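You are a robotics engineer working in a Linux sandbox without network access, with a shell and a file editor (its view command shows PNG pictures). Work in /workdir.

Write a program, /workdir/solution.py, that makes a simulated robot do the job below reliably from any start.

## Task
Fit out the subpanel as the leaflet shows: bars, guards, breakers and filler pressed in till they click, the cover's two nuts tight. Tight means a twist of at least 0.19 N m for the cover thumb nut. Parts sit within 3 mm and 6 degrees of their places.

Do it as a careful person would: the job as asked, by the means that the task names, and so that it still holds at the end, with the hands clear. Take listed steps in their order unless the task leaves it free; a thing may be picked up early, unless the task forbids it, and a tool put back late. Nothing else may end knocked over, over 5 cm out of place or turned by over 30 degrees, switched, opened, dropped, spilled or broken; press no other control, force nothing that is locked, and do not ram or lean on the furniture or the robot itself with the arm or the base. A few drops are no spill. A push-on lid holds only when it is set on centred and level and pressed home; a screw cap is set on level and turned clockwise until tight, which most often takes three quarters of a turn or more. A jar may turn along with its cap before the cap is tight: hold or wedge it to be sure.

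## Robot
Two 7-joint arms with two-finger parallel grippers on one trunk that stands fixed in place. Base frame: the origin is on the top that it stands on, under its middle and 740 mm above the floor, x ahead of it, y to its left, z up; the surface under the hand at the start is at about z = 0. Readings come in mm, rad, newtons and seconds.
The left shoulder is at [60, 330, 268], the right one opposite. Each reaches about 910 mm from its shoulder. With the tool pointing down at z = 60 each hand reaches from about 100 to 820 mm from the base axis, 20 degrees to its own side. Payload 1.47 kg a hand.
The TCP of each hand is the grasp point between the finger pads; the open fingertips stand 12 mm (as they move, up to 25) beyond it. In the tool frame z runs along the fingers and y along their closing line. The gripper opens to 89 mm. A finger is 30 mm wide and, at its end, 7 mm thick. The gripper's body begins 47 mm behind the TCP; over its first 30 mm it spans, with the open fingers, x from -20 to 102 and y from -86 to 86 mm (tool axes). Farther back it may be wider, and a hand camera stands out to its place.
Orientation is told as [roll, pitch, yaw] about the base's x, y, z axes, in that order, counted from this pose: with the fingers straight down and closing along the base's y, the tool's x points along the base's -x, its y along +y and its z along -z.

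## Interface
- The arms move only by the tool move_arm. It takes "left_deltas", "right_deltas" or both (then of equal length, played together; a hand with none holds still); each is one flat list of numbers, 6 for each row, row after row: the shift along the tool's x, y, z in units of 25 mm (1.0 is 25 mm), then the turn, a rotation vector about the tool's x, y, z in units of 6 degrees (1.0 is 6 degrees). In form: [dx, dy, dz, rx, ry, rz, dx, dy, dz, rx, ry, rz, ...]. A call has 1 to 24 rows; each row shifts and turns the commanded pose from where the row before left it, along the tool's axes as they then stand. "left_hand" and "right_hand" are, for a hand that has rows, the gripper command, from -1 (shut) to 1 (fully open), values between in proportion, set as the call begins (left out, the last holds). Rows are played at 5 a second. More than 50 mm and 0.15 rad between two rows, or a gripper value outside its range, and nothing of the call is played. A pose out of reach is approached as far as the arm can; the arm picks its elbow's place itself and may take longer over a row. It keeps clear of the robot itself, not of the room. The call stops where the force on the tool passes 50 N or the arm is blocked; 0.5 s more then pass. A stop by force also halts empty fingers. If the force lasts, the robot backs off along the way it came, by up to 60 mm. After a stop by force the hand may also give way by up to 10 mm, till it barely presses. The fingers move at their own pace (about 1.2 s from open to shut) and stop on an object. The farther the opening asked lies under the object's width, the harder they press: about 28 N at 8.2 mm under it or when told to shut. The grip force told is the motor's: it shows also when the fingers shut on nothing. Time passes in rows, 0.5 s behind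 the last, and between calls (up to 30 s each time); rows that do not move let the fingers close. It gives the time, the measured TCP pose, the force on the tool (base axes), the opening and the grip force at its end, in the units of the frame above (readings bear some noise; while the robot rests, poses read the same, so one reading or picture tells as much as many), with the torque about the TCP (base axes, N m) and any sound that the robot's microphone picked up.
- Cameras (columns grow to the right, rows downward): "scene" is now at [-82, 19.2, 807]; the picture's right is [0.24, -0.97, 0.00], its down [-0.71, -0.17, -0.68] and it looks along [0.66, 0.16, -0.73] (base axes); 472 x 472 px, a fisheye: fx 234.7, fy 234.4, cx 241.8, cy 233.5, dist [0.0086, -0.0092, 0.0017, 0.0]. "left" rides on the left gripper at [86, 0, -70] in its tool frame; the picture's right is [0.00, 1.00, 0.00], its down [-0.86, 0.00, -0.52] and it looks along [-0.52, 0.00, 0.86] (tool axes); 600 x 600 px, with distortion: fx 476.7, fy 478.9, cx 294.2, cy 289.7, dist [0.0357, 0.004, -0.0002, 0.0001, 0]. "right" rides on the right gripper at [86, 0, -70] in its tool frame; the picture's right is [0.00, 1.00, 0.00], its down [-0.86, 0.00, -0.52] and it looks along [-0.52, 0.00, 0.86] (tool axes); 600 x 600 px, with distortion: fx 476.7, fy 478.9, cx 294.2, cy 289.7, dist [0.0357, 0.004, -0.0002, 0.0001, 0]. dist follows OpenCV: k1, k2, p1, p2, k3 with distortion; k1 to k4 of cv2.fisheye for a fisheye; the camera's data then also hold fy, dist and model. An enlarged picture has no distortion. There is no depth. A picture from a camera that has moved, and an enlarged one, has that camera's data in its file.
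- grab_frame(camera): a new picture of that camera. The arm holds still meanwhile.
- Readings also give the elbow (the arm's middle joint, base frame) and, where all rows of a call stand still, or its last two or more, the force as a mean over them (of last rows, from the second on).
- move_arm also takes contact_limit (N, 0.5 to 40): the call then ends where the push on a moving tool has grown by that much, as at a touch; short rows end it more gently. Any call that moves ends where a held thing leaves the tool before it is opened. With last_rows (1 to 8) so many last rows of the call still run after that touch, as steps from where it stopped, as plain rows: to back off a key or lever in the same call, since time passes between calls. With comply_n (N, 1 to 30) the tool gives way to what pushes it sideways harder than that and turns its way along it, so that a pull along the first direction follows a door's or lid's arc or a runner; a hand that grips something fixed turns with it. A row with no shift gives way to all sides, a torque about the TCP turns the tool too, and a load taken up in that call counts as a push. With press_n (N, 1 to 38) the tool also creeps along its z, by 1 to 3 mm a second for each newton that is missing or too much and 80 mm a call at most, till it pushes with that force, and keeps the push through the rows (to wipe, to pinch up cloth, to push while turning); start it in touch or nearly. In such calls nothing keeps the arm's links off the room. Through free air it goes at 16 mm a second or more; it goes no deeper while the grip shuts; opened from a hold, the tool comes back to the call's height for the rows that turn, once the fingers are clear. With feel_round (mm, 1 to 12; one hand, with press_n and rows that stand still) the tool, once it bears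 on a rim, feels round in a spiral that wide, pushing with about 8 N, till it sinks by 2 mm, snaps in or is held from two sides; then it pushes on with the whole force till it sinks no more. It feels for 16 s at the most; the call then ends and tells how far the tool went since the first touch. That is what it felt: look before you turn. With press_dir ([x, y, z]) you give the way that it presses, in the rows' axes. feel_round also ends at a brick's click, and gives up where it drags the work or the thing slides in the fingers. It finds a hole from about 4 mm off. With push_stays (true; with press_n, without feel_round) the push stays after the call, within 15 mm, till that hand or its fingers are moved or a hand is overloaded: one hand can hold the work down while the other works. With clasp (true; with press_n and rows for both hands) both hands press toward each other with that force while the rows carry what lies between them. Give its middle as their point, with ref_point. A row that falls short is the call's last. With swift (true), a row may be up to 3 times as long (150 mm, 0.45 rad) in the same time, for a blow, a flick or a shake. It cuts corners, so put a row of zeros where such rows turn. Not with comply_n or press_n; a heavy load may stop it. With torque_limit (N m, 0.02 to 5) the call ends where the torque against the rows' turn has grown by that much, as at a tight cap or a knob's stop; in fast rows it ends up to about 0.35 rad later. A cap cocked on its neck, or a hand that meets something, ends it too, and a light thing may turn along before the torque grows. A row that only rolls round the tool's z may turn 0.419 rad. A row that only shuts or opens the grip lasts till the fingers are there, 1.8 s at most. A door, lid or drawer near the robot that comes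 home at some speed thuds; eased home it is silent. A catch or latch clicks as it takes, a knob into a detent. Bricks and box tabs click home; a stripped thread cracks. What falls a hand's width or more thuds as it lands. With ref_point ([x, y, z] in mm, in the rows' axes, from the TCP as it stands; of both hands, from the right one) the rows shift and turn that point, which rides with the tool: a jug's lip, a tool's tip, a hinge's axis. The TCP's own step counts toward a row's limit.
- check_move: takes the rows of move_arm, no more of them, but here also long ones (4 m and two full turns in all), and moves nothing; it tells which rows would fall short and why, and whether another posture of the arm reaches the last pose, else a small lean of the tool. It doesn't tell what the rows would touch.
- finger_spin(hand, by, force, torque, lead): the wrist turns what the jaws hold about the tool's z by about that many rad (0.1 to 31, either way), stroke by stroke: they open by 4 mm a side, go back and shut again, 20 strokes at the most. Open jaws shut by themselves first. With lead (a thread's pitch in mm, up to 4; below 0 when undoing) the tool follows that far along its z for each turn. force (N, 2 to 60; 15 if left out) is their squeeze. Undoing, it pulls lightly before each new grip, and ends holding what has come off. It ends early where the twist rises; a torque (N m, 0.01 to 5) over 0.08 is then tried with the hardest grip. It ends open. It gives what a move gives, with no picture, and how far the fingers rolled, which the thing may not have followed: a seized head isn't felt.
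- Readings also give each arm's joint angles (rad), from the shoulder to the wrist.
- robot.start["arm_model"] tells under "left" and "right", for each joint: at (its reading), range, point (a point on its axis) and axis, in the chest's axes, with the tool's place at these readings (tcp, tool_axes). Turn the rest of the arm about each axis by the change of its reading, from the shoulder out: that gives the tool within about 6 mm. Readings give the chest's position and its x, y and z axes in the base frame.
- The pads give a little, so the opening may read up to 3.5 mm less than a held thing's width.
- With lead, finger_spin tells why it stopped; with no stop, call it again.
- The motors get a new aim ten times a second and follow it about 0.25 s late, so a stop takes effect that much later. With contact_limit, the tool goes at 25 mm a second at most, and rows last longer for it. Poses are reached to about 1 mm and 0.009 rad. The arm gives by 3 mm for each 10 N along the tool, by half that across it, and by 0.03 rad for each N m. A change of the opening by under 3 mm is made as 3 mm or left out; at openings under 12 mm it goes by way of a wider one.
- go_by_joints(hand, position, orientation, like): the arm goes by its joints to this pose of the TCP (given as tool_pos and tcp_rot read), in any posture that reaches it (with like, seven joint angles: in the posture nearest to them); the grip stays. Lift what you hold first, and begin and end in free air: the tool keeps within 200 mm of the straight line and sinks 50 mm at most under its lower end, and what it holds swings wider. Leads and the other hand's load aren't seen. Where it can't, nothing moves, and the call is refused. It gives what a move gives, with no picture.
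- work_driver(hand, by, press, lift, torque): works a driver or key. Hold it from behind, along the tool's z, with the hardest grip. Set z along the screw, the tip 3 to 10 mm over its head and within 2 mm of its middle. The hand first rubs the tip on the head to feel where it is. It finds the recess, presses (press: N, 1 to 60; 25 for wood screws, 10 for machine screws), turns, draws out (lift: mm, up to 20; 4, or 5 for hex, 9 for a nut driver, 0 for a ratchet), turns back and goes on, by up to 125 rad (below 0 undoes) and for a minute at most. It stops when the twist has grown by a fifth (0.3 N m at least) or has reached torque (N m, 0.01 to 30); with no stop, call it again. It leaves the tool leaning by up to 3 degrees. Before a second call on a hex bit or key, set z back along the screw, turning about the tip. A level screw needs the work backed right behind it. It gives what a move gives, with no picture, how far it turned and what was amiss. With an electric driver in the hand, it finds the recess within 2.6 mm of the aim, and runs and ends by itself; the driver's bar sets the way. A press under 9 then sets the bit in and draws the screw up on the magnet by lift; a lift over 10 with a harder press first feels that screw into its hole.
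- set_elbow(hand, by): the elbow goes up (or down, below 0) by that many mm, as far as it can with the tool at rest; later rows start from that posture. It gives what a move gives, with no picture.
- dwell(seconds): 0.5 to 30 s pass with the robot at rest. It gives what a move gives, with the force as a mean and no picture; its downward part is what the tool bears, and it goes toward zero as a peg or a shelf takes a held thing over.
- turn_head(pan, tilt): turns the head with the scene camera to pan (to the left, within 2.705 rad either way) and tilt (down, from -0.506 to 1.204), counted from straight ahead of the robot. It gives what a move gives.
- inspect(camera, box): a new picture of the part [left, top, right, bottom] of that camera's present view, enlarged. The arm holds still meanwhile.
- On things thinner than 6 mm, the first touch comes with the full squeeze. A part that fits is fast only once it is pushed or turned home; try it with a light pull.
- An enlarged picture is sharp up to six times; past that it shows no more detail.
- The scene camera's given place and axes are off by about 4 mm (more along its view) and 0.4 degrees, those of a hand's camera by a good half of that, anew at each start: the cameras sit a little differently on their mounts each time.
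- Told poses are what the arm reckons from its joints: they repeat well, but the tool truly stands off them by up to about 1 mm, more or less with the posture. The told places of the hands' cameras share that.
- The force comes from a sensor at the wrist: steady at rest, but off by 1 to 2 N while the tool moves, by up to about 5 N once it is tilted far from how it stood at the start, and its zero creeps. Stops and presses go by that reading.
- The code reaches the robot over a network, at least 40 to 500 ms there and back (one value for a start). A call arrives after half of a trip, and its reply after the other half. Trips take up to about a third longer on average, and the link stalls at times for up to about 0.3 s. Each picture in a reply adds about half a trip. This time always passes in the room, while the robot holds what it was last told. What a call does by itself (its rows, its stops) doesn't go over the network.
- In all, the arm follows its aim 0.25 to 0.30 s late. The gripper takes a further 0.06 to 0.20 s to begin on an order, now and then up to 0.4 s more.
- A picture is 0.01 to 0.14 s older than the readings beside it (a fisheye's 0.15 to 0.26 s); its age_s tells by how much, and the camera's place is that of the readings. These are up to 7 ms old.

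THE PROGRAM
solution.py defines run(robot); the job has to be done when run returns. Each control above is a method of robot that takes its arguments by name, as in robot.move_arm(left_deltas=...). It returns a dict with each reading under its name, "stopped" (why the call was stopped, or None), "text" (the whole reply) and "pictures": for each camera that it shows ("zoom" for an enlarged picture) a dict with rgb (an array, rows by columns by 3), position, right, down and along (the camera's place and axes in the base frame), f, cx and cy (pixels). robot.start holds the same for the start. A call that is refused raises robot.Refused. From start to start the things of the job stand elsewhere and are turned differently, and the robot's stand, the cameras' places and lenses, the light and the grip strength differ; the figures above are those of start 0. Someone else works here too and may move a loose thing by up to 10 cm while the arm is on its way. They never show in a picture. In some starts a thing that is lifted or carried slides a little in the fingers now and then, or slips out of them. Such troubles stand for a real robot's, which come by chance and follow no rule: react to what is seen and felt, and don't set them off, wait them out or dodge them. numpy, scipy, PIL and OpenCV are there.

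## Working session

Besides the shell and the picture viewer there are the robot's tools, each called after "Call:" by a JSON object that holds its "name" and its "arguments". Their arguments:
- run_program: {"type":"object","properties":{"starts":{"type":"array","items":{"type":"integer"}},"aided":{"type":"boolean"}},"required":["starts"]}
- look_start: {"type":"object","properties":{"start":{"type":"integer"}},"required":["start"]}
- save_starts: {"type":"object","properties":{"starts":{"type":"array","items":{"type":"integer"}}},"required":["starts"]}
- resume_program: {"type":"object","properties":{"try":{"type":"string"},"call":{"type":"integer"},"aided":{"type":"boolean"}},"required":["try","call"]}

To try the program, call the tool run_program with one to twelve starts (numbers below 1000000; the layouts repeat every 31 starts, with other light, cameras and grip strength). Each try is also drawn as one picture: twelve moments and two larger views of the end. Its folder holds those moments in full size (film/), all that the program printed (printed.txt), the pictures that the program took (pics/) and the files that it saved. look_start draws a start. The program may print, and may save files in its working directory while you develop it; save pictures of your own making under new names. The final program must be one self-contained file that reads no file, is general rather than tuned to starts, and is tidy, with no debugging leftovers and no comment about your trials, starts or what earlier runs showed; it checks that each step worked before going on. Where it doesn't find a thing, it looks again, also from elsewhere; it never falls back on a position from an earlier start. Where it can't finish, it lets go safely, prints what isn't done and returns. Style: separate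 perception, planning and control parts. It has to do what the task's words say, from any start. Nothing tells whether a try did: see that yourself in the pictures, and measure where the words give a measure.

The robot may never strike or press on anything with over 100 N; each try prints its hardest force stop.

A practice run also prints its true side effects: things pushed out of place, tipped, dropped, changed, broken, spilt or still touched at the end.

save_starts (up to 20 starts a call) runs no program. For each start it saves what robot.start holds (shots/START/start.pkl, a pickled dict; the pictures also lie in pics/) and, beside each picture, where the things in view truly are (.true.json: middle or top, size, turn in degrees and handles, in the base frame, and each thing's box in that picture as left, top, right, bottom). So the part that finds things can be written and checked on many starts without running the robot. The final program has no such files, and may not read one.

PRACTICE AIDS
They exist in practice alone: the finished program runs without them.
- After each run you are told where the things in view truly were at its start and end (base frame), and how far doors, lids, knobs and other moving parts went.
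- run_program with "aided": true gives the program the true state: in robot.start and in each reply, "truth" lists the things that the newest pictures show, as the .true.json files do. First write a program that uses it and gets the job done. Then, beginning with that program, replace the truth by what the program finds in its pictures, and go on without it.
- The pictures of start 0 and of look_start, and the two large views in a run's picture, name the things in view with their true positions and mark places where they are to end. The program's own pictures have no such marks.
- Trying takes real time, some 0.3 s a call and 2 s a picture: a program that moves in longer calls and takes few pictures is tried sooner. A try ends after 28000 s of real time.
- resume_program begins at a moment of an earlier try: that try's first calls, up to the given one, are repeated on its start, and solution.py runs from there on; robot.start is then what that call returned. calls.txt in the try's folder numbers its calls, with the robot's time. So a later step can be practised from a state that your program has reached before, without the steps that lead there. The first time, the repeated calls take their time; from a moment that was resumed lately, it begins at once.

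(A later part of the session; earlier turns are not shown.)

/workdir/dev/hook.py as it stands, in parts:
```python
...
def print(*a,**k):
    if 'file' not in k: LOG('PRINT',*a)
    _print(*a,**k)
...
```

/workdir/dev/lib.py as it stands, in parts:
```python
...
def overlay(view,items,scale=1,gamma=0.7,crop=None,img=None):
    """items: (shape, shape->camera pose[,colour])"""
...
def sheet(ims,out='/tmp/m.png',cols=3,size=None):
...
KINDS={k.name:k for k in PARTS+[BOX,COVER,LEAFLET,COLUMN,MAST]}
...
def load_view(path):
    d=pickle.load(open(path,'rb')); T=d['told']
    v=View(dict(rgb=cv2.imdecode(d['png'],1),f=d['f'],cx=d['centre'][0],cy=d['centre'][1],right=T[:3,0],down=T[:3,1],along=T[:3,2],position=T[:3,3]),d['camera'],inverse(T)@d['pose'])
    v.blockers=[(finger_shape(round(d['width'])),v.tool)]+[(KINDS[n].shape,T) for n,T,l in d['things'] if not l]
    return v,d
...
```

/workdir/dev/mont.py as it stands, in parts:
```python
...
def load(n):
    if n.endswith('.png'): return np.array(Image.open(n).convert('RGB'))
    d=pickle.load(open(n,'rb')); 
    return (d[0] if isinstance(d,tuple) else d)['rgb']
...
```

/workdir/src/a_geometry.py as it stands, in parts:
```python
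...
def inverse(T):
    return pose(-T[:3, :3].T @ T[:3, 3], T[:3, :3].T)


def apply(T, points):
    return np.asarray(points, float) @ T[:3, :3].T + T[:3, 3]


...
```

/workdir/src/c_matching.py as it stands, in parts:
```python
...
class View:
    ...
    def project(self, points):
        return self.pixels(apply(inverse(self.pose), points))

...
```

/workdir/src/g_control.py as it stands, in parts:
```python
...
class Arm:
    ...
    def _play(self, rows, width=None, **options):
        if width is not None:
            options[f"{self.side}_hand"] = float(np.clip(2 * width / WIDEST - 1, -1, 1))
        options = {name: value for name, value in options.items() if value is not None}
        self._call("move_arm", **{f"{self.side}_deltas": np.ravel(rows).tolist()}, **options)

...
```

Call:
{"name": "run_program", "arguments": {"starts": [3,34,65,96,127], "aided": true}}

```text
start 3: the program ran to its end; ended at 332 s after 158 calls; force stops 0; side effects: none; picture: runs/022_start3/film.png
truly, at the start (base frame, mm): subpanel cover middle [287.0, -370.0, 11.0], turned -168.0 degrees; neutral bar middle [334.0, 186.0, 7.0], turned -69.0 degrees; ground bar middle [476.0, 26.0, 7.0], turned -124.0 degrees; lug guard middle [183.0, 19.0, 10.0], turned 153.0 degrees; lug guard middle [487.0, 386.0, 10.0], turned 178.0 degrees; main breaker middle [466.0, 164.0, 25.0], turned -29.0 degrees; blue-handled breaker middle [444.0, 282.0, 12.0], turned -156.0 degrees; red-handled breaker middle [308.0, 407.0, 12.0], turned 15.0 degrees; red-handled breaker middle [470.0, -89.0, 12.0], turned 97.0 degrees; blue-handled breaker middle [39.0, 200.0, 12.0], turned 161.0 degrees; ground fault breaker middle [627.0, 287.0, 12.0], turned 167.0 degrees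; filler plate middle [144.0, 121.0, 9.0], turned 64.0 degrees; subpanel leaflet middle [634.0, -20.0, 133.0], turned -90.0 degrees
truly, at the end (base frame, mm): 
ground bar: the part doesn't go home
ground bar: the part isn't in sight
ground bar: the part isn't in sight
ground bar: the part isn't in sight
SEATED left guard True [395.42 -69.36  48.5 ] red-handled breaker [470.0, -89.0, 12.0] 90 97.0
left 0 calls 231 clock 331.6 real 1103

start 34: the program ran to its end; ended at 307 s after 171 calls; force stops 0; side effects: none; picture: runs/022_start34/film.png
truly, at the start (base frame, mm): subpanel cover middle [287.0, -370.0, 11.0], turned -168.0 degrees; neutral bar middle [334.0, 186.0, 7.0], turned -69.0 degrees; ground bar middle [476.0, 26.0, 7.0], turned -124.0 degrees; lug guard middle [183.0, 19.0, 10.0], turned 153.0 degrees; lug guard middle [487.0, 386.0, 10.0], turned 178.0 degrees; main breaker middle [466.0, 164.0, 25.0], turned -29.0 degrees; blue-handled breaker middle [444.0, 282.0, 12.0], turned -156.0 degrees; red-handled breaker middle [308.0, 407.0, 12.0], turned 15.0 degrees; red-handled breaker middle [470.0, -89.0, 12.0], turned 98.0 degrees; blue-handled breaker middle [39.0, 201.0, 12.0], turned 161.0 degrees; ground fault breaker middle [627.0, 288.0, 12.0], turned 167.0 degrees; filler plate middle [144.0, 121.0, 9.0], turned 64.0 degrees; subpanel leaflet middle [634.0, -20.0, 133.0], turned -90.0 degrees
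truly, at the end (base frame, mm): subpanel cover middle [287.0, -370.0, 11.0], turned -168.0 degrees; neutral bar middle [334.0, 186.0, 7.0], turned -69.0 degrees; ground bar middle [476.0, 26.0, 7.0], turned -124.0 degrees; lug guard middle [183.0, 19.0, 10.0], turned 153.0 degrees; lug guard middle [487.0, 386.0, 10.0], turned 178.0 degrees; main breaker middle [330.0, 36.0, 55.0], turned -90.0 degrees; blue-handled breaker middle [330.0, -2.0, 55.0], turned -90.0 degrees; red-handled breaker middle [308.0, 407.0, 12.0], turned 15.0 degrees; red-handled breaker middle [470.0, -89.0, 12.0], turned 98.0 degrees; blue-handled breaker middle [39.0, 201.0, 12.0], turned 161.0 degrees; ground fault breaker middle [330.0, -103.0, 55.0], turned -90.0 degrees; filler plate middle [144.0, 121.0, 9.0], turned 64.0 degrees; subpanel leaflet middle [634.0, -20.0, 133.0], turned -90.0 degrees; water manifold middle [278.0, -890.0, 42.0], turned -90.0 degrees; air fill valve middle [238.0, -650.0, 21.0], turned -90.0 degrees
SEATED main breaker True [332.06  37.26  55.5 ] main breaker [330.0, 36.0, 55.0] 0 -90.0
SEATED blue breaker in bay 3 True [331.77  -0.84  55.5 ] blue-handled breaker [330.0, -2.0, 55.0] 0 -90.0
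SEATED ground fault breaker True [ 331.   -102.44   55.5 ] ground fault breaker [330.0, -103.0, 55.0] 0 -90.0
left 0 calls 244 clock 306.5 real 1072

start 65: the program ran to its end; ended at 465 s after 142 calls; force stops 0; side effects: none; picture: runs/022_start65/film.png
truly, at the start (base frame, mm): subpanel cover middle [287.0, -370.0, 11.0], turned -168.0 degrees; neutral bar middle [334.0, 186.0, 7.0], turned -69.0 degrees; ground bar middle [476.0, 26.0, 7.0], turned -124.0 degrees; lug guard middle [183.0, 19.0, 10.0], turned 153.0 degrees; lug guard middle [487.0, 386.0, 10.0], turned 178.0 degrees; main breaker middle [466.0, 164.0, 25.0], turned -29.0 degrees; blue-handled breaker middle [444.0, 282.0, 12.0], turned -156.0 degrees; red-handled breaker middle [308.0, 407.0, 12.0], turned 15.0 degrees; red-handled breaker middle [470.0, -89.0, 12.0], turned 97.0 degrees; blue-handled breaker middle [39.0, 200.0, 12.0], turned 161.0 degrees; ground fault breaker middle [627.0, 287.0, 12.0], turned 167.0 degrees; filler plate middle [144.0, 121.0, 9.0], turned 64.0 degrees; cover thumb nut middle [250.0, 312.0, 7.0], turned -10.0 degrees; subpanel leaflet middle [634.0, -20.0, 133.0], turned -90.0 degrees
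truly, at the end (base frame, mm): subpanel cover middle [330.0, -41.0, 77.0], turned -90.0 degrees; neutral bar middle [334.0, 186.0, 7.0], turned -69.0 degrees; ground bar middle [476.0, 26.0, 7.0], turned -124.0 degrees; lug guard middle [183.0, 19.0, 10.0], turned 153.0 degrees; lug guard middle [487.0, 386.0, 10.0], turned 178.0 degrees; main breaker middle [466.0, 164.0, 25.0], turned -29.0 degrees; blue-handled breaker middle [444.0, 282.0, 12.0], turned -156.0 degrees; red-handled breaker middle [308.0, 407.0, 12.0], turned 15.0 degrees; red-handled breaker middle [470.0, -89.0, 12.0], turned 97.0 degrees; blue-handled breaker middle [39.0, 200.0, 12.0], turned 161.0 degrees; ground fault breaker middle [627.0, 287.0, 12.0], turned 167.0 degrees; filler plate middle [144.0, 121.0, 9.0], turned 64.0 degrees; cover thumb nut middle [386.0, -156.0, 77.0], turned -162.0 degrees; cover thumb nut middle [250.0, 312.0, 7.0], turned -10.0 degrees; subpanel leaflet middle [634.0, -20.0, 133.0], turned -90.0 degrees
SEATED cover False [330.47 -39.42  77.  ] subpanel cover [330.0, -41.0, 77.0] 0 -90.0
SEATED far nut False [ 385.73 -155.77   77.  ] cover thumb nut [386.0, -156.0, 77.0] 0 -162.0
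near nut: the robot refused a move: it found no way there; nothing moved
near nut: the robot refused a move: it found no way there; nothing moved
near nut: the robot refused a move: it found no way there; nothing moved
near nut: the robot refused a move: it found no way there; nothing moved
left 0 calls 215 clock 465.2 real 1478

start 96: the program ran to its end; ended at 276 s after 164 calls; force stops 0; side effects: none; picture: runs/022_start96/film.png
truly, at the start (base frame, mm): subpanel cover middle [287.0, -370.0, 11.0], turned -168.0 degrees; neutral bar middle [334.0, 186.0, 7.0], turned -69.0 degrees; ground bar middle [476.0, 26.0, 7.0], turned -124.0 degrees; lug guard middle [183.0, 19.0, 10.0], turned 153.0 degrees; lug guard middle [487.0, 386.0, 10.0], turned 178.0 degrees; main breaker middle [466.0, 164.0, 25.0], turned -29.0 degrees; blue-handled breaker middle [444.0, 282.0, 12.0], turned -156.0 degrees; red-handled breaker middle [308.0, 407.0, 12.0], turned 15.0 degrees; red-handled breaker middle [470.0, -89.0, 12.0], turned 97.0 degrees; blue-handled breaker middle [39.0, 200.0, 12.0], turned 161.0 degrees; ground fault breaker middle [627.0, 287.0, 12.0], turned 167.0 degrees; filler plate middle [144.0, 121.0, 9.0], turned 64.0 degrees; cover thumb nut middle [192.0, 283.0, 7.0], turned 35.0 degrees; cover thumb nut middle [250.0, 312.0, 7.0], turned -10.0 degrees; subpanel leaflet middle [634.0, -20.0, 133.0], turned -90.0 degrees
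truly, at the end (base frame, mm): subpanel cover middle [287.0, -370.0, 11.0], turned -168.0 degrees; neutral bar middle [535.0, 254.0, 50.0], turned -18.0 degrees; ground bar middle [476.0, 26.0, 7.0], turned -124.0 degrees; lug guard middle [396.0, -115.0, 48.0], turned -180.0 degrees; lug guard middle [487.0, 386.0, 10.0], turned 178.0 degrees; main breaker middle [466.0, 164.0, 25.0], turned -29.0 degrees; blue-handled breaker middle [444.0, 282.0, 12.0], turned -156.0 degrees; red-handled breaker middle [308.0, 407.0, 12.0], turned 15.0 degrees; red-handled breaker middle [470.0, -89.0, 12.0], turned 97.0 degrees; blue-handled breaker middle [39.0, 200.0, 12.0], turned 161.0 degrees; ground fault breaker middle [627.0, 287.0, 12.0], turned 167.0 degrees; filler plate middle [144.0, 121.0, 9.0], turned 64.0 degrees; cover thumb nut middle [192.0, 283.0, 7.0], turned 35.0 degrees; cover thumb nut middle [250.0, 312.0, 7.0], turned -10.0 degrees; subpanel leaflet middle [634.0, -20.0, 133.0], turned -90.0 degrees; water manifold middle [277.0, -890.0, 42.0], turned -90.0 degrees
neutral bar: the robot refused a move: it found no way there; nothing moved
neutral bar: the robot refused a move: it found no way there; nothing moved
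neutral bar: the robot refused a move: it found no way there; nothing moved
neutral bar: the robot refused a move: it found no way there; nothing moved
neutral bar: the robot refused a move: it found no way there; nothing moved
neutral bar: the robot refused a move: it found no way there; nothing moved
neutral bar: the robot refused a move: it found no way there; nothing moved
neutral bar: the robot refused a move: it found no way there; nothing moved
SEATED right guard True [ 395.31 -115.76   48.5 ] lug guard [396.0, -115.0, 48.0] 0 -180.0
left 0 calls 237 clock 275.4 real 964

start 127: the program ran to its end; ended at 667 s after 183 calls; force stops 0; side effects: none; picture: runs/022_start127/film.png
truly, at the start (base frame, mm): subpanel cover middle [287.0, -370.0, 11.0], turned -168.0 degrees; neutral bar middle [334.0, 186.0, 7.0], turned -69.0 degrees; ground bar middle [476.0, 26.0, 7.0], turned -124.0 degrees; lug guard middle [183.0, 19.0, 10.0], turned 153.0 degrees; lug guard middle [487.0, 386.0, 10.0], turned 178.0 degrees; main breaker middle [466.0, 164.0, 25.0], turned -29.0 degrees; blue-handled breaker middle [444.0, 282.0, 12.0], turned -156.0 degrees; red-handled breaker middle [308.0, 407.0, 12.0], turned 15.0 degrees; red-handled breaker middle [470.0, -89.0, 12.0], turned 98.0 degrees; blue-handled breaker middle [39.0, 201.0, 12.0], turned 161.0 degrees; ground fault breaker middle [627.0, 288.0, 12.0], turned 167.0 degrees; filler plate middle [144.0, 121.0, 9.0], turned 64.0 degrees; cover thumb nut middle [192.0, 283.0, 7.0], turned 35.0 degrees; cover thumb nut middle [250.0, 312.0, 7.0], turned -10.0 degrees; subpanel leaflet middle [634.0, -20.0, 133.0], turned -90.0 degrees
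truly, at the end (base frame, mm): subpanel cover middle [330.0, -40.0, 77.0], turned -90.0 degrees; neutral bar middle [334.0, 186.0, 7.0], turned -69.0 degrees; ground bar middle [476.0, 26.0, 7.0], turned -124.0 degrees; lug guard middle [183.0, 19.0, 10.0], turned 153.0 degrees; lug guard middle [487.0, 386.0, 10.0], turned 178.0 degrees; main breaker middle [466.0, 164.0, 25.0], turned -29.0 degrees; blue-handled breaker middle [444.0, 282.0, 12.0], turned -156.0 degrees; red-handled breaker middle [308.0, 407.0, 12.0], turned 15.0 degrees; red-handled breaker middle [470.0, -89.0, 12.0], turned 98.0 degrees; blue-handled breaker middle [39.0, 201.0, 12.0], turned 161.0 degrees; ground fault breaker middle [627.0, 288.0, 12.0], turned 167.0 degrees; filler plate middle [329.0, -129.0, 75.0], turned 90.0 degrees; cover thumb nut middle [260.0, 76.0, 77.0], turned 177.0 degrees; cover thumb nut middle [386.0, -156.0, 77.0], turned -137.0 degrees; subpanel leaflet middle [634.0, -20.0, 133.0], turned -90.0 degrees; blue pex pipe middle [380.0, -560.0, 53.0], turned -90.0 degrees
cover: the part has moved
SEATED cover False [330.33 -39.9   77.  ] subpanel cover [330.0, -40.0, 77.0] 0 -90.0
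SEATED near nut False [260.46  76.18  77.  ] cover thumb nut [260.0, 76.0, 77.0] 0 174.0
far nut: the robot refused a move: it found no way there; nothing moved
far nut: the robot refused a move: it found no way there; nothing moved
SEATED far nut False [ 386.2  -155.96   77.  ] cover thumb nut [386.0, -156.0, 77.0] 0 -137.0
SEATED filler True [ 330.23 -128.8    75.  ] filler plate [329.0, -129.0, 75.0] 0 90.0
left 0 calls 256 clock 666.2 real 2239
```

```bash
cd /workdir; F='s/M \[[^]]*\] //; s/ stopped in row.*/ STOP/; s/^\[\([0-9]*\) [^]]*\]/\1/; s/  */ /g; s/move_arm //'; grep -A22 "MOVE ground bar.*final" runs/022_start3/log.txt | tail -16| sed "$F" | cut -c1-150; echo; grep -B1 -A1 "TOUCH\|snap" runs/022_start34/log.txt | sed "$F"| cut -c1-130; echo; grep -h "REFUSED" runs/022_start{96,65,127}/log.txt | sed "$F; s/go_by.*moved//; s/array//g" | cut -c1-250; grep -h -A3 "finger_spin" runs/022_start65/log.txt | sed 's/| left_tcp.*chest axes[^|]*|//' | cut -c1-520 | head -8;  grep -h "END" runs/022_start*/log.txt
```

```text
151 box fit [-0.14 -0.08 0.5 1.9 2.27 0.47] sup 0.74 seen 416
153 l {'contact_limit': 4} p [264. -75.8 68.6] F [0.5 0.3 0.5] w 12.9 STOP
153 TOUCH [0.58 0.09 1.2 ] False
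154 l {} p [263.8 -75.9 68.3] F [-1.4 0.9 10.8] w 12.9 
156 l {'left_hand': -0.57} p [263.8 -75.8 68.2] F [0. 0.3 0.2] w 18.9 
158 l {'left_hand': -1.0} p [263.9 -75.3 89.8] F [0. 0.1 0.1] w 0.0 
160 l {'contact_limit': 3} p [263.7 -74.6 76.5] F [ 0. -0.1 1. ] w 0.0 
161 l {} p [263.7 -74.5 76.4] F [-0.5 1.9 11.6] w 0.0 
162 l {} p [263.6 -74.5 76.4] F [-1.9 1.4 22.2] w 0.0 
163 l {} p [263.5 -74.5 76.3] F [-0.3 2.9 30.8] w 0.0 
164 l {} p [263.4 -74.4 76.3] F [-1.1 1.1 39. ] w 0.0 
165 l {} p [263.4 -74.4 76.3] F [-1.7 0.9 46.1] w 0.0 
167 PRINT ground bar: the part doesn't go home
167 STEP ground bar
179 calib [ 0.96 -0.18 2.08 -0.39 -0.68 -1.01 -2.54 4.97 -6.04] sup 0.66 4 [0.02 0.02 0. 0.29 0.16 0.05]
186 l {'left_hand': 1.0} p [441.6 34.5 275.9] F [-0.6 -0.5 0. ] w 88.8 

123 l {'contact_limit': 4} p [334.4 36.5 111.1] F [-0.5 0.1 -0.5] w 8.8 STOP
123 TOUCH [ 0.16 -0.7 1.47] False
124 l {} p [334. 36.8 110.9] F [-0.4 0.1 9. ] w 8.8 
125 l {} p [333.5 36.5 110.5] F [ 0.3 1.4 18.6] w 8.8 
126 l {} p [332.9 36.5 109.6] F [-0.6 0.9 25.7] w 8.8 {'heard': 'snap'} 
128 l {'left_hand': -0.66} p [333.1 36.3 109.5] F [0.3 0.4 0. ] w 14.4 
--
188 l {'contact_limit': 4} p [335.1 -1.9 111.1] F [-0.6 0.9 1.3] w 9.2 STOP
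188 TOUCH [ 1.55 -0.91 1.79] False
189 l {} p [334.7 -1.6 111. ] F [-0.3 0.7 9. ] w 9.2 
190 l {} p [333.4 -0.9 109.6] F [-5.1 4.9 21.4] w 8.8 {'heard': 'snap'} 
192 l {'left_hand': -0.66} p [333.3 -1.1 109.5] F [-0.1 0.7 0.7] w 15.3 
--
236 l {'contact_limit': 4} p [ 331.6 -108.2 91.5] F [-0.5 0.3 1.2] w 42.0 STOP
236 TOUCH [ 0.09 -0.17 1.96] False
237 l {} p [ 330.9 -108.2 91.4] F [0.2 0.2 8.1] w 42.0 
238 l {} p [ 330.9 -108. 91.1] F [-1.1 1.2 18.5] w 42.0 
239 l {} p [ 330.5 -109.2 89.9] F [ 0.6 -1.6 25.9] w 42.0 {'heard': 'snap'} 
241 l {'left_hand': 0.08} p [ 330.7 -108.4 90.2] F [-0.3 0.5 0.8] w 48.4 

116 REFUSED  {'position': ([594.89, 359.76, 184.26]), 'like': ([-0.08, 0.01, 0.01, 2.44, -0.16, 0.09, -0.53])} [([-0.03, 0.02, 0.02, 2.88, -0.33, -0.82, 0.08])]
141 REFUSED  {'position': ([595.22, 364.23, 184.78]), 'like': ([-0.07, 0.01, -0.01, 2.44, -0.19, 0.09, -0.51])} [([-0.01, 0.03, -0.01, 2.88, -0.36, -0.83, 0.1 ])]
165 REFUSED  {'position': ([505.19, 460.44, 95.05]), 'like': ([-0.22, 0.06, 0. , 2.6 , 0.53, 0.06, -1.08])} [([-0.06, 0.02, 0.01, 2.88, -0.41, -0.82, 0.11])]
189 REFUSED  {'position': ([592.95, 403.42, 185.51]), 'like': ([-0.15, 0.02, -0.01, 2.43, -0.23, 0.09, -0.47])} [([-0.06, 0.02, -0.02, 2.87, -0.46, -0.82, 0.12])]
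172 REFUSED  {'position': ([246.25, 310.46, 98.46]), 'like': ([ 1.29, 0.82, 0. , 1.22, -0. , 1.11, -0.46])} [([ 0.67, -0.03, 0.01, 2.01, 0.01, 1.16, 0.67])]
186 REFUSED  {'position': ([250.85, 312.46, 138.46]), 'like': ([ 1.28, 0.8 , 0. , 1.14, -0. , 1.21, 1.37])} [([ 0.81, -0. , 0.47, 2. , 0. , 1. , 1.37])]
201 REFUSED  {'position': ([251.05, 312.47, 138.46]), 'like': ([ 1.28, 0.8 , 0. , 1.14, -0. , 1.21, 0.85])} [([ 0.59, 0. , 0.69, 2. , -0. , 1. , 0.85])]
215 REFUSED  {'position': ([249.32, 313.09, 138.46]), 'like': ([ 1.28, 0.8 , 0. , 1.13, -0. , 1.21, 0.24])} [([ 0.56, 0.25, 0.03, 1.57, -0.01, 1.11, 0.18])]
182 REFUSED  {'position': ([246.25, 310.46, 118.46]), 'like': ([ 1.29, 0.8 , 0. , 1.19, -0. , 1.15, -0.46])} [([ 0.57, 0.25, 0.02, 1.6 , -0.01, 1.08, -0.34])]
196 REFUSED  {'position': ([250.51, 311.38, 158.46]), 'like': ([ 1.28, 0.78, 0. , 1.11, -0. , 1.25, 0.85])} [([ 0.55, 0. , 0.74, 2. , -0. , 1. , 0.84])]
[151 194s 661]    finger_spin l {'by': 25, 'force': 15, 'torque': 0.25, 'lead': 1.0} p [ 386.9 -154.   102.9] F [0.2 0.1 0.3] M [-0.01  0.03  0.01] w 36.4 {'fingers rolled': 18.326, 'strokes': 7} 
[151 194s 661] clock: 194.3 | left_tool_pos: [386.9, -154.0, 102.9]  head pan, tilt: [0.38, 1.126] | fingers rolled: 18.326 | strokes: 7
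[152 256s 876]    finger_spin l {'by': 25, 'force': 15, 'torque': 0.25, 'lead': 1.0} p [ 386.  -154.2  101.9] F [0.1 0.2 0.2] M [-0.02  0.01  0.01] w 34.4 {'fingers rolled': 15.708, 'strokes': 6} 
[152 256s 876] clock: 255.9 | left_tool_pos: [386.0, -154.2, 101.9]  head pan, tilt: [0.38, 1.126] | fingers rolled: 15.708 | strokes: 6
[153 291s 988]    finger_spin l {'by': 25, 'force': 15, 'torque': 0.25, 'lead': 1.0} p [ 386.  -153.6  101.9] F [ 0.2 -0.1  0.3] M [0.03 0.02 0.01] w 34.4 {'fingers rolled': 4.259, 'strokes': 4} the twist at the wrist rose to the torque asked for
[153 291s 988] clock: 290.8 | left_tool_pos: [386.0, -153.6, 101.9]  head pan, tilt: [0.38, 1.126] | fingers rolled: 4.259 | strokes: 4 | stopped: the twist at the wrist rose to the torque asked for
[154 292s 992]    move_arm l {'left_hand': -0.37} p [ 386.  -153.6  101.9] F [-0.2  0.   0.3] M [ 0.   -0.03  0.01] w 27.6  
[157 295s 1001] SEATED far nut False [ 385.73 -155.77   77.  ] cover thumb nut [386.0, -156.0, 77.0] 0 -162.0
[256 666s 2239] END {'go_by_joints': (54, 10.3), 'check_move': (27, 1.5), 'inspect': (28, 2.7), 'move_arm': (66, 5.9), 'finger_spin': (6, 181.9)} cpu 84
[231 332s 1103] END {'go_by_joints': (41, 10.7), 'check_move': (20, 2.7), 'move_arm': (78, 6.3), 'inspect': (19, 2.9)} cpu 57
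[244 306s 1072] END {'go_by_joints': (29, 10.0), 'check_move': (24, 2.0), 'inspect': (21, 3.1), 'move_arm': (97, 6.5)} cpu 35
[215 465s 1478] END {'go_by_joints': (49, 10.2), 'check_move': (20, 2.1), 'inspect': (24, 2.4), 'move_arm': (42, 5.7), 'finger_spin': (3, 181.0)} cpu 91
[237 275s 964] END {'go_by_joints': (25, 9.3), 'check_move': (20, 2.6), 'inspect': (25, 2.8), 'move_arm': (90, 6.0)} cpu 60
```

```bash
cd /workdir; export OMP_NUM_THREADS=1; F='s/M \[[^]]*\] //; s/ stopped in row.*/ STOP/; s/^\[\([0-9]*\) [^]]*\]/\1/; s/  */ /g; s/move_arm //'; grep "MOVE\|TOUCH\|finger_spin\|PRINT\|in hand\|pregr\|SEATED" runs/022_start127/log.txt | sed "$F; s/{'by[^}]*}//" | cut -c1-150; ls runs/022_start3/*.jpg | tr '\n' ' '; python3 - <<'E'
import sys; sys.path.insert(0,'/workdir/dev')
from lib import *
for f in sorted(glob.glob('runs/022_start3/k*.pkl')):
    d=pickle.load(open(f,'rb')); print(f[-14:],[(o['centre'],o['size'],o['tilt'],o['yaw']) for o in d['truth'] if 'ground bar' in o['name']])
E
```

```text
85 MOVE cover left from [ 285.59 -368.49 11. ] r0 final lean 0>0 w 12/26 to [329.3 -39.64 66. ]
90 pregrasp cover [-0.42 2.59 -1.38 0.05 -0.02 -0.23] sup 0.14 seen 115
90 PRINT cover: the part has moved
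109 MOVE cover right from [ 339.96 -415.39 11. ] r0 final lean 0>0 w 12/26 to [330.33 -39.9 66. ]
113 pregrasp cover [ 0.3 1.28 1.45 0.05 0.13 -0.06] sup 0.79 seen 114
121 in hand cover [ 0.41 -0.03 0.65 0.24 -0.08 -0.21] sup 0.71 seen 81 [0.24 0.09 0.13]
125 TOUCH [-0.36 -0.07 0.64] False
129 SEATED cover False [330.33 -39.9 77. ] subpanel cover [330.0, -40.0, 77.0] 0 -90.0
133 MOVE nut left from [190.02 283.17 7. ] r0 rest 0 lean -38>-38 w 22/36 to [360. 316. 0.]
138 pregrasp nut [ 0.46 0.42 0.42 -0.01 0.01 0. ] sup 0.46 seen 19
146 in hand nut [ 0.7 -0.33 -0.72 0.29 -2.14 -0.35] sup 0.56 seen 18 [0.87 0.23 1.08]
152 MOVE nut left from [360. 316. 7.] r0 final lean 0>0 w 22/36 to [260.46 76.18 70. ]
157 pregrasp nut [ 1.21 1.7 0.08 0. -0. -0. ] sup 0.40 seen 20
165 in hand nut [ 2.72 0.08 -2.48 0.07 -4.63 0.01] sup 0.58 seen 20 [0.82 0.15 0.92]
167 TOUCH [-0.38 0.59 8.02] False
168 finger_spin l  p [259.9 78. 101.4] F [ 0. -0.1 0. ] w 34.5 {'fingers rolled': 18.5, 'strokes': 7} 
169 finger_spin l  p [259.9 77.3 98.5] F [-0.1 -0.3 0.2] w 34.5 {'fingers rolled': 15.708, 'strokes': 6} 
170 finger_spin l  p [260. 77.3 96.1] F [-0.3 -0.1 0.1] w 34.5 {'fingers rolled': 3.176, 'strokes': 4} the twist at the wrist rose to the torque asked
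174 SEATED near nut False [260.46 76.18 77. ] cover thumb nut [260.0, 76.0, 77.0] 0 174.0
178 MOVE nut right from [246.25 310.46 7. ] r0 final lean 0>0 w 22/36 to [ 386.2 -155.96 70. ]
182 PRINT far nut: the robot refused a move: it found no way there; nothing moved
191 MOVE nut right from [250.51 311.38 7. ] r0 final lean 0>0 w 22/36 to [ 386.2 -155.96 70. ]
196 PRINT far nut: the robot refused a move: it found no way there; nothing moved
206 MOVE nut right from [250.9 312.21 7. ] r0 final lean 0>0 w 22/36 to [ 386.2 -155.96 70. ]
213 pregrasp nut [ 0.45 -1.1 0.09 -0.01 -0. 0. ] sup 0.45 seen 21
221 in hand nut [ 2.94 -0.16 -1.44 -0.02 -3.88 0. ] sup 0.56 seen 20 [0.84 0.15 0.91]
225 TOUCH [ 0.6 -0.88 5.55] False
226 finger_spin r  p [ 385.8 -155.4 98.9] F [-0.1 0.2 0.7] w 34.5 {'fingers rolled': 17.977, 'strokes': 7} 
227 finger_spin r  p [ 385. -156.6 97.2] F [0.3 0.4 0.7] w 34.5 {'fingers rolled': 15.708, 'strokes': 6} 
228 finger_spin r  p [ 384.8 -155.8 95.7] F [0.3 0.1 0.6] w 34.5 {'fingers rolled': 4.049, 'strokes': 4} the twist at the wrist rose to the torque ask
232 SEATED far nut False [ 386.2 -155.96 77. ] cover thumb nut [386.0, -156.0, 77.0] 0 -137.0
234 MOVE filler right from [141.17 120.08 9. ] r0 final lean 0>0 w 32/46 to [ 330.23 -128.8 66. ]
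238 pregrasp filler [ 2.42 0.59 0.77 0.04 -0.01 0.78] sup 0.59 seen 64
246 in hand filler [ 1.54 -0.52 0.83 0.47 1.67 0. ] sup 0.70 seen 52 [0.49 0.16 0.65]
249 TOUCH [-0.65 0.71 1.96] False
256 SEATED filler True [ 330.23 -128.8 75. ] filler plate [329.0, -129.0, 75.0] 0 90.0
256 END {'go_by_joints': (54, 10.3), 'check_move': (27, 1.5), 'inspect': (28, 2.7), 'move_arm': (66, 5.9), 'finger_spin': (6, 181.9)} cpu 84
runs/022_start3/o0081_pre.jpg runs/022_start3/o0091_hand.jpg runs/022_start3/o0102_pre.jpg runs/022_start3/o0111_hand.jpg runs/022_start3/o0122_pre.jpg runs/022_start3/o0130_hand.jpg runs/022_start3/o0142_pre.jpg runs/022_start3/o0151_box.jpg runs/022_start3/o0151_hand.jpg runs/022_start3/o0179_cal.jpg runs/022_start3/o0179_cal1.jpg runs/022_start3/o0179_cal2.jpg runs/022_start3/o0179_cal3.jpg runs/022_start3/o0208_pre.jpg runs/022_start3/o0216_box.jpg runs/022_start3/o0216_hand.jpg runs/022_start3/o0231_done.jpg /k0081_pre.pkl [([476.0, 26.0, 7.0], [72.0, 13.0, 16.0], 90, -124.0)]
k0091_hand.pkl [([584.0, 412.0, 20.0], [72.0, 13.0, 16.0], 90, 0.0)]
/k0102_pre.pkl [([584.0, 412.0, 7.0], [72.0, 13.0, 16.0], 90, 0.0)]
k0111_hand.pkl [([583.0, 395.0, 50.0], [72.0, 13.0, 16.0], 90, -38.0)]
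/k0122_pre.pkl [([584.0, 395.0, 36.0], [72.0, 13.0, 16.0], 90, -165.0)]
k0130_hand.pkl [([584.0, 411.0, 21.0], [72.0, 13.0, 16.0], 179, 120.0)]
/k0142_pre.pkl [([584.0, 411.0, 8.0], [72.0, 13.0, 16.0], 180, 120.0)]
k0151_hand.pkl [([263.0, -75.0, 61.0], [72.0, 13.0, 16.0], 180, 90.0)]
/k0208_pre.pkl [([264.0, -75.0, 44.0], [72.0, 13.0, 16.0], 180, 90.0)]
k0216_hand.pkl [([264.0, -75.0, 44.0], [72.0, 13.0, 16.0], 180, 90.0)]
k0231_done.pkl [([264.0, -75.0, 44.0], [72.0, 13.0, 16.0], 180, 90.0)]
```

```bash
cd /workdir; export OMP_NUM_THREADS=1; cat >> dev/lib.py <<'E'
def crop_on(v,kind,T,margin=8,items=None,size=400):
    px=v.project(apply(T,kind.shape.corners)); c=(px.min(0)+px.max(0))/2; h=(px.max(0)-px.min(0)).max()/2+margin
    return overlay(v,[(kind.shape,inverse(v.pose)@T)] if items is None else items,size/2/h,crop=(*(c-h),*(c+h)))
def dump_pose(v,d): return d['T'] if 'T' in d else v.tool@d['held']
E
python3 - <<'E'
import sys; sys.path.insert(0,'/workdir/dev')
from lib import *
ims=[]
for f in ['022_start3/k0081_pre','022_start3/k0091_hand','022_start3/k0122_pre','022_start3/k0142_pre','022_start127/k0157_pre','022_start127/k0165_hand']:
    v,d=load_view('runs/'+f+'.pkl'); ims.append(crop_on(v,KINDS[d['kind']],dump_pose(v,d),25,[]))
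sheet(ims,cols=3,size=420)
E
```

```text
(no output)
```

View /tmp/m.png

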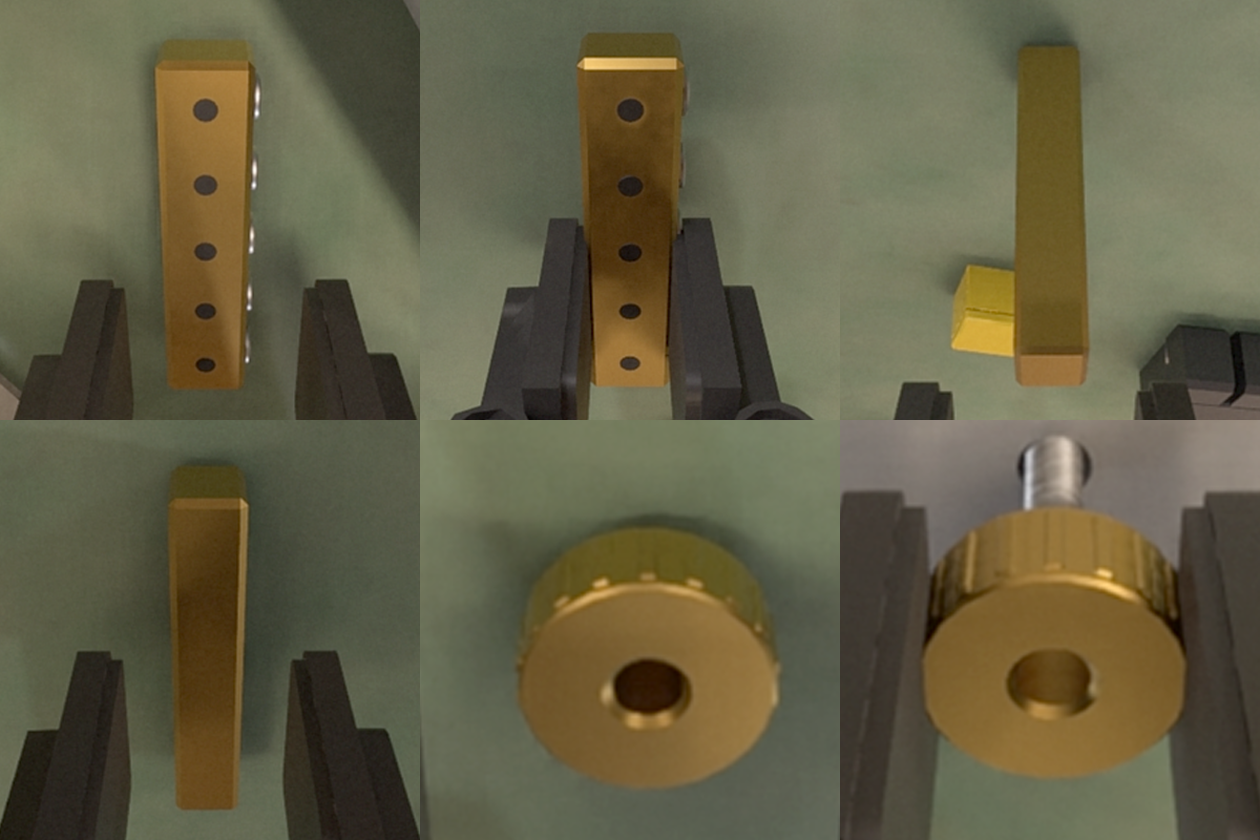

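```bash
cd /workdir; awk 'NR>1{printf "%s:%.1f ", substr($4,1,2), $2-p} {p=$2}' runs/022_start34/calls.txt | cut -c1-1500; echo; python3 - <<'E'
import collections
for r in ('022_start34','022_start3'):
    T=collections.Counter();N=collections.Counter();p=0
    for l in open(f'/workdir/runs/{r}/calls.txt'):
        a=l.split()
        try: t=float(a[1])
        except: continue
        T[a[3]]+=t-p;N[a[3]]+=1;p=t
    print({k:(N[k],round(v)) for k,v in T.items()})
E
```

```text
go:3.1 ch:0.3 ch:0.3 go:3.3 in:0.4 go:6.1 in:0.3 go:3.1 go:1.8 in:0.3 go:5.5 in:0.3 go:7.1 ch:0.3 mo:1.9 in:0.2 mo:1.3 mo:2.0 mo:1.6 mo:2.6 go:3.7 ch:0.3 mo:5.6 mo:1.2 in:0.3 mo:1.2 mo:2.2 mo:1.4 mo:1.4 ch:1.0 ch:0.3 mo:2.3 go:3.5 go:3.3 ch:0.3 mo:2.3 in:0.3 mo:1.3 mo:1.6 mo:1.4 mo:2.8 go:1.3 go:4.0 ch:0.3 mo:4.4 in:0.3 mo:1.5 mo:1.0 mo:2.7 mo:1.4 mo:1.4 mo:1.4 mo:1.2 mo:1.4 mo:1.4 mo:1.2 in:0.3 ch:3.6 ch:0.3 go:2.5 go:2.1 ch:0.3 mo:5.1 in:0.2 mo:1.3 mo:2.0 mo:1.6 mo:2.9 go:1.9 go:2.0 go:1.7 ch:0.3 mo:5.7 in:0.2 mo:1.3 mo:2.0 mo:1.4 mo:1.4 ch:0.9 ch:0.3 mo:1.9 go:3.6 ch:0.3 mo:1.2 mo:1.1 in:0.2 mo:1.3 mo:1.6 mo:1.6 mo:2.3 go:1.8 ch:0.4 mo:1.8 in:0.3 mo:1.6 mo:1.0 mo:0.9 mo:5.9 mo:2.7 mo:1.3 in:0.3 mo:1.7 mo:1.0 mo:1.1 mo:5.6 mo:1.3 mo:2.6 mo:1.3 in:0.3 mo:1.6 mo:1.0 mo:1.1 mo:5.6 mo:1.5 mo:1.5 mo:1.4 mo:1.2 mo:1.9 mo:1.4 mo:1.2 in:0.3 ch:3.2 ch:0.2 go:6.7 go:2.0 go:2.0 ch:0.2 mo:5.0 in:0.3 mo:1.2 mo:2.0 mo:1.6 mo:2.9 go:1.9 go:1.9 go:2.7 ch:0.3 mo:5.7 in:0.3 mo:1.3 mo:2.1 mo:1.4 mo:1.4 ch:0.9 ch:0.4 mo:2.0 go:1.9 ch:0.2 mo:1.6 in:0.3 mo:1.3 mo:2.2 mo:1.6 mo:2.9 go:1.8 go:3.0 ch:0.3 mo:4.6 in:0.3 mo:1.7 mo:1.0 mo:2.5 mo:1.5 mo:1.4 mo:1.3 mo:1.2 mo:1.4 mo:1.4 mo:1.4 in:0.3 

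{'go_by_joints': (29, 92), 'check_move': (24, 15), 'inspect': (21, 6), 'move_arm': (97, 194)}
{'go_by_joints': (41, 155), 'check_move': (20, 17), 'move_arm': (78, 154), 'inspect': (19, 6)}
```

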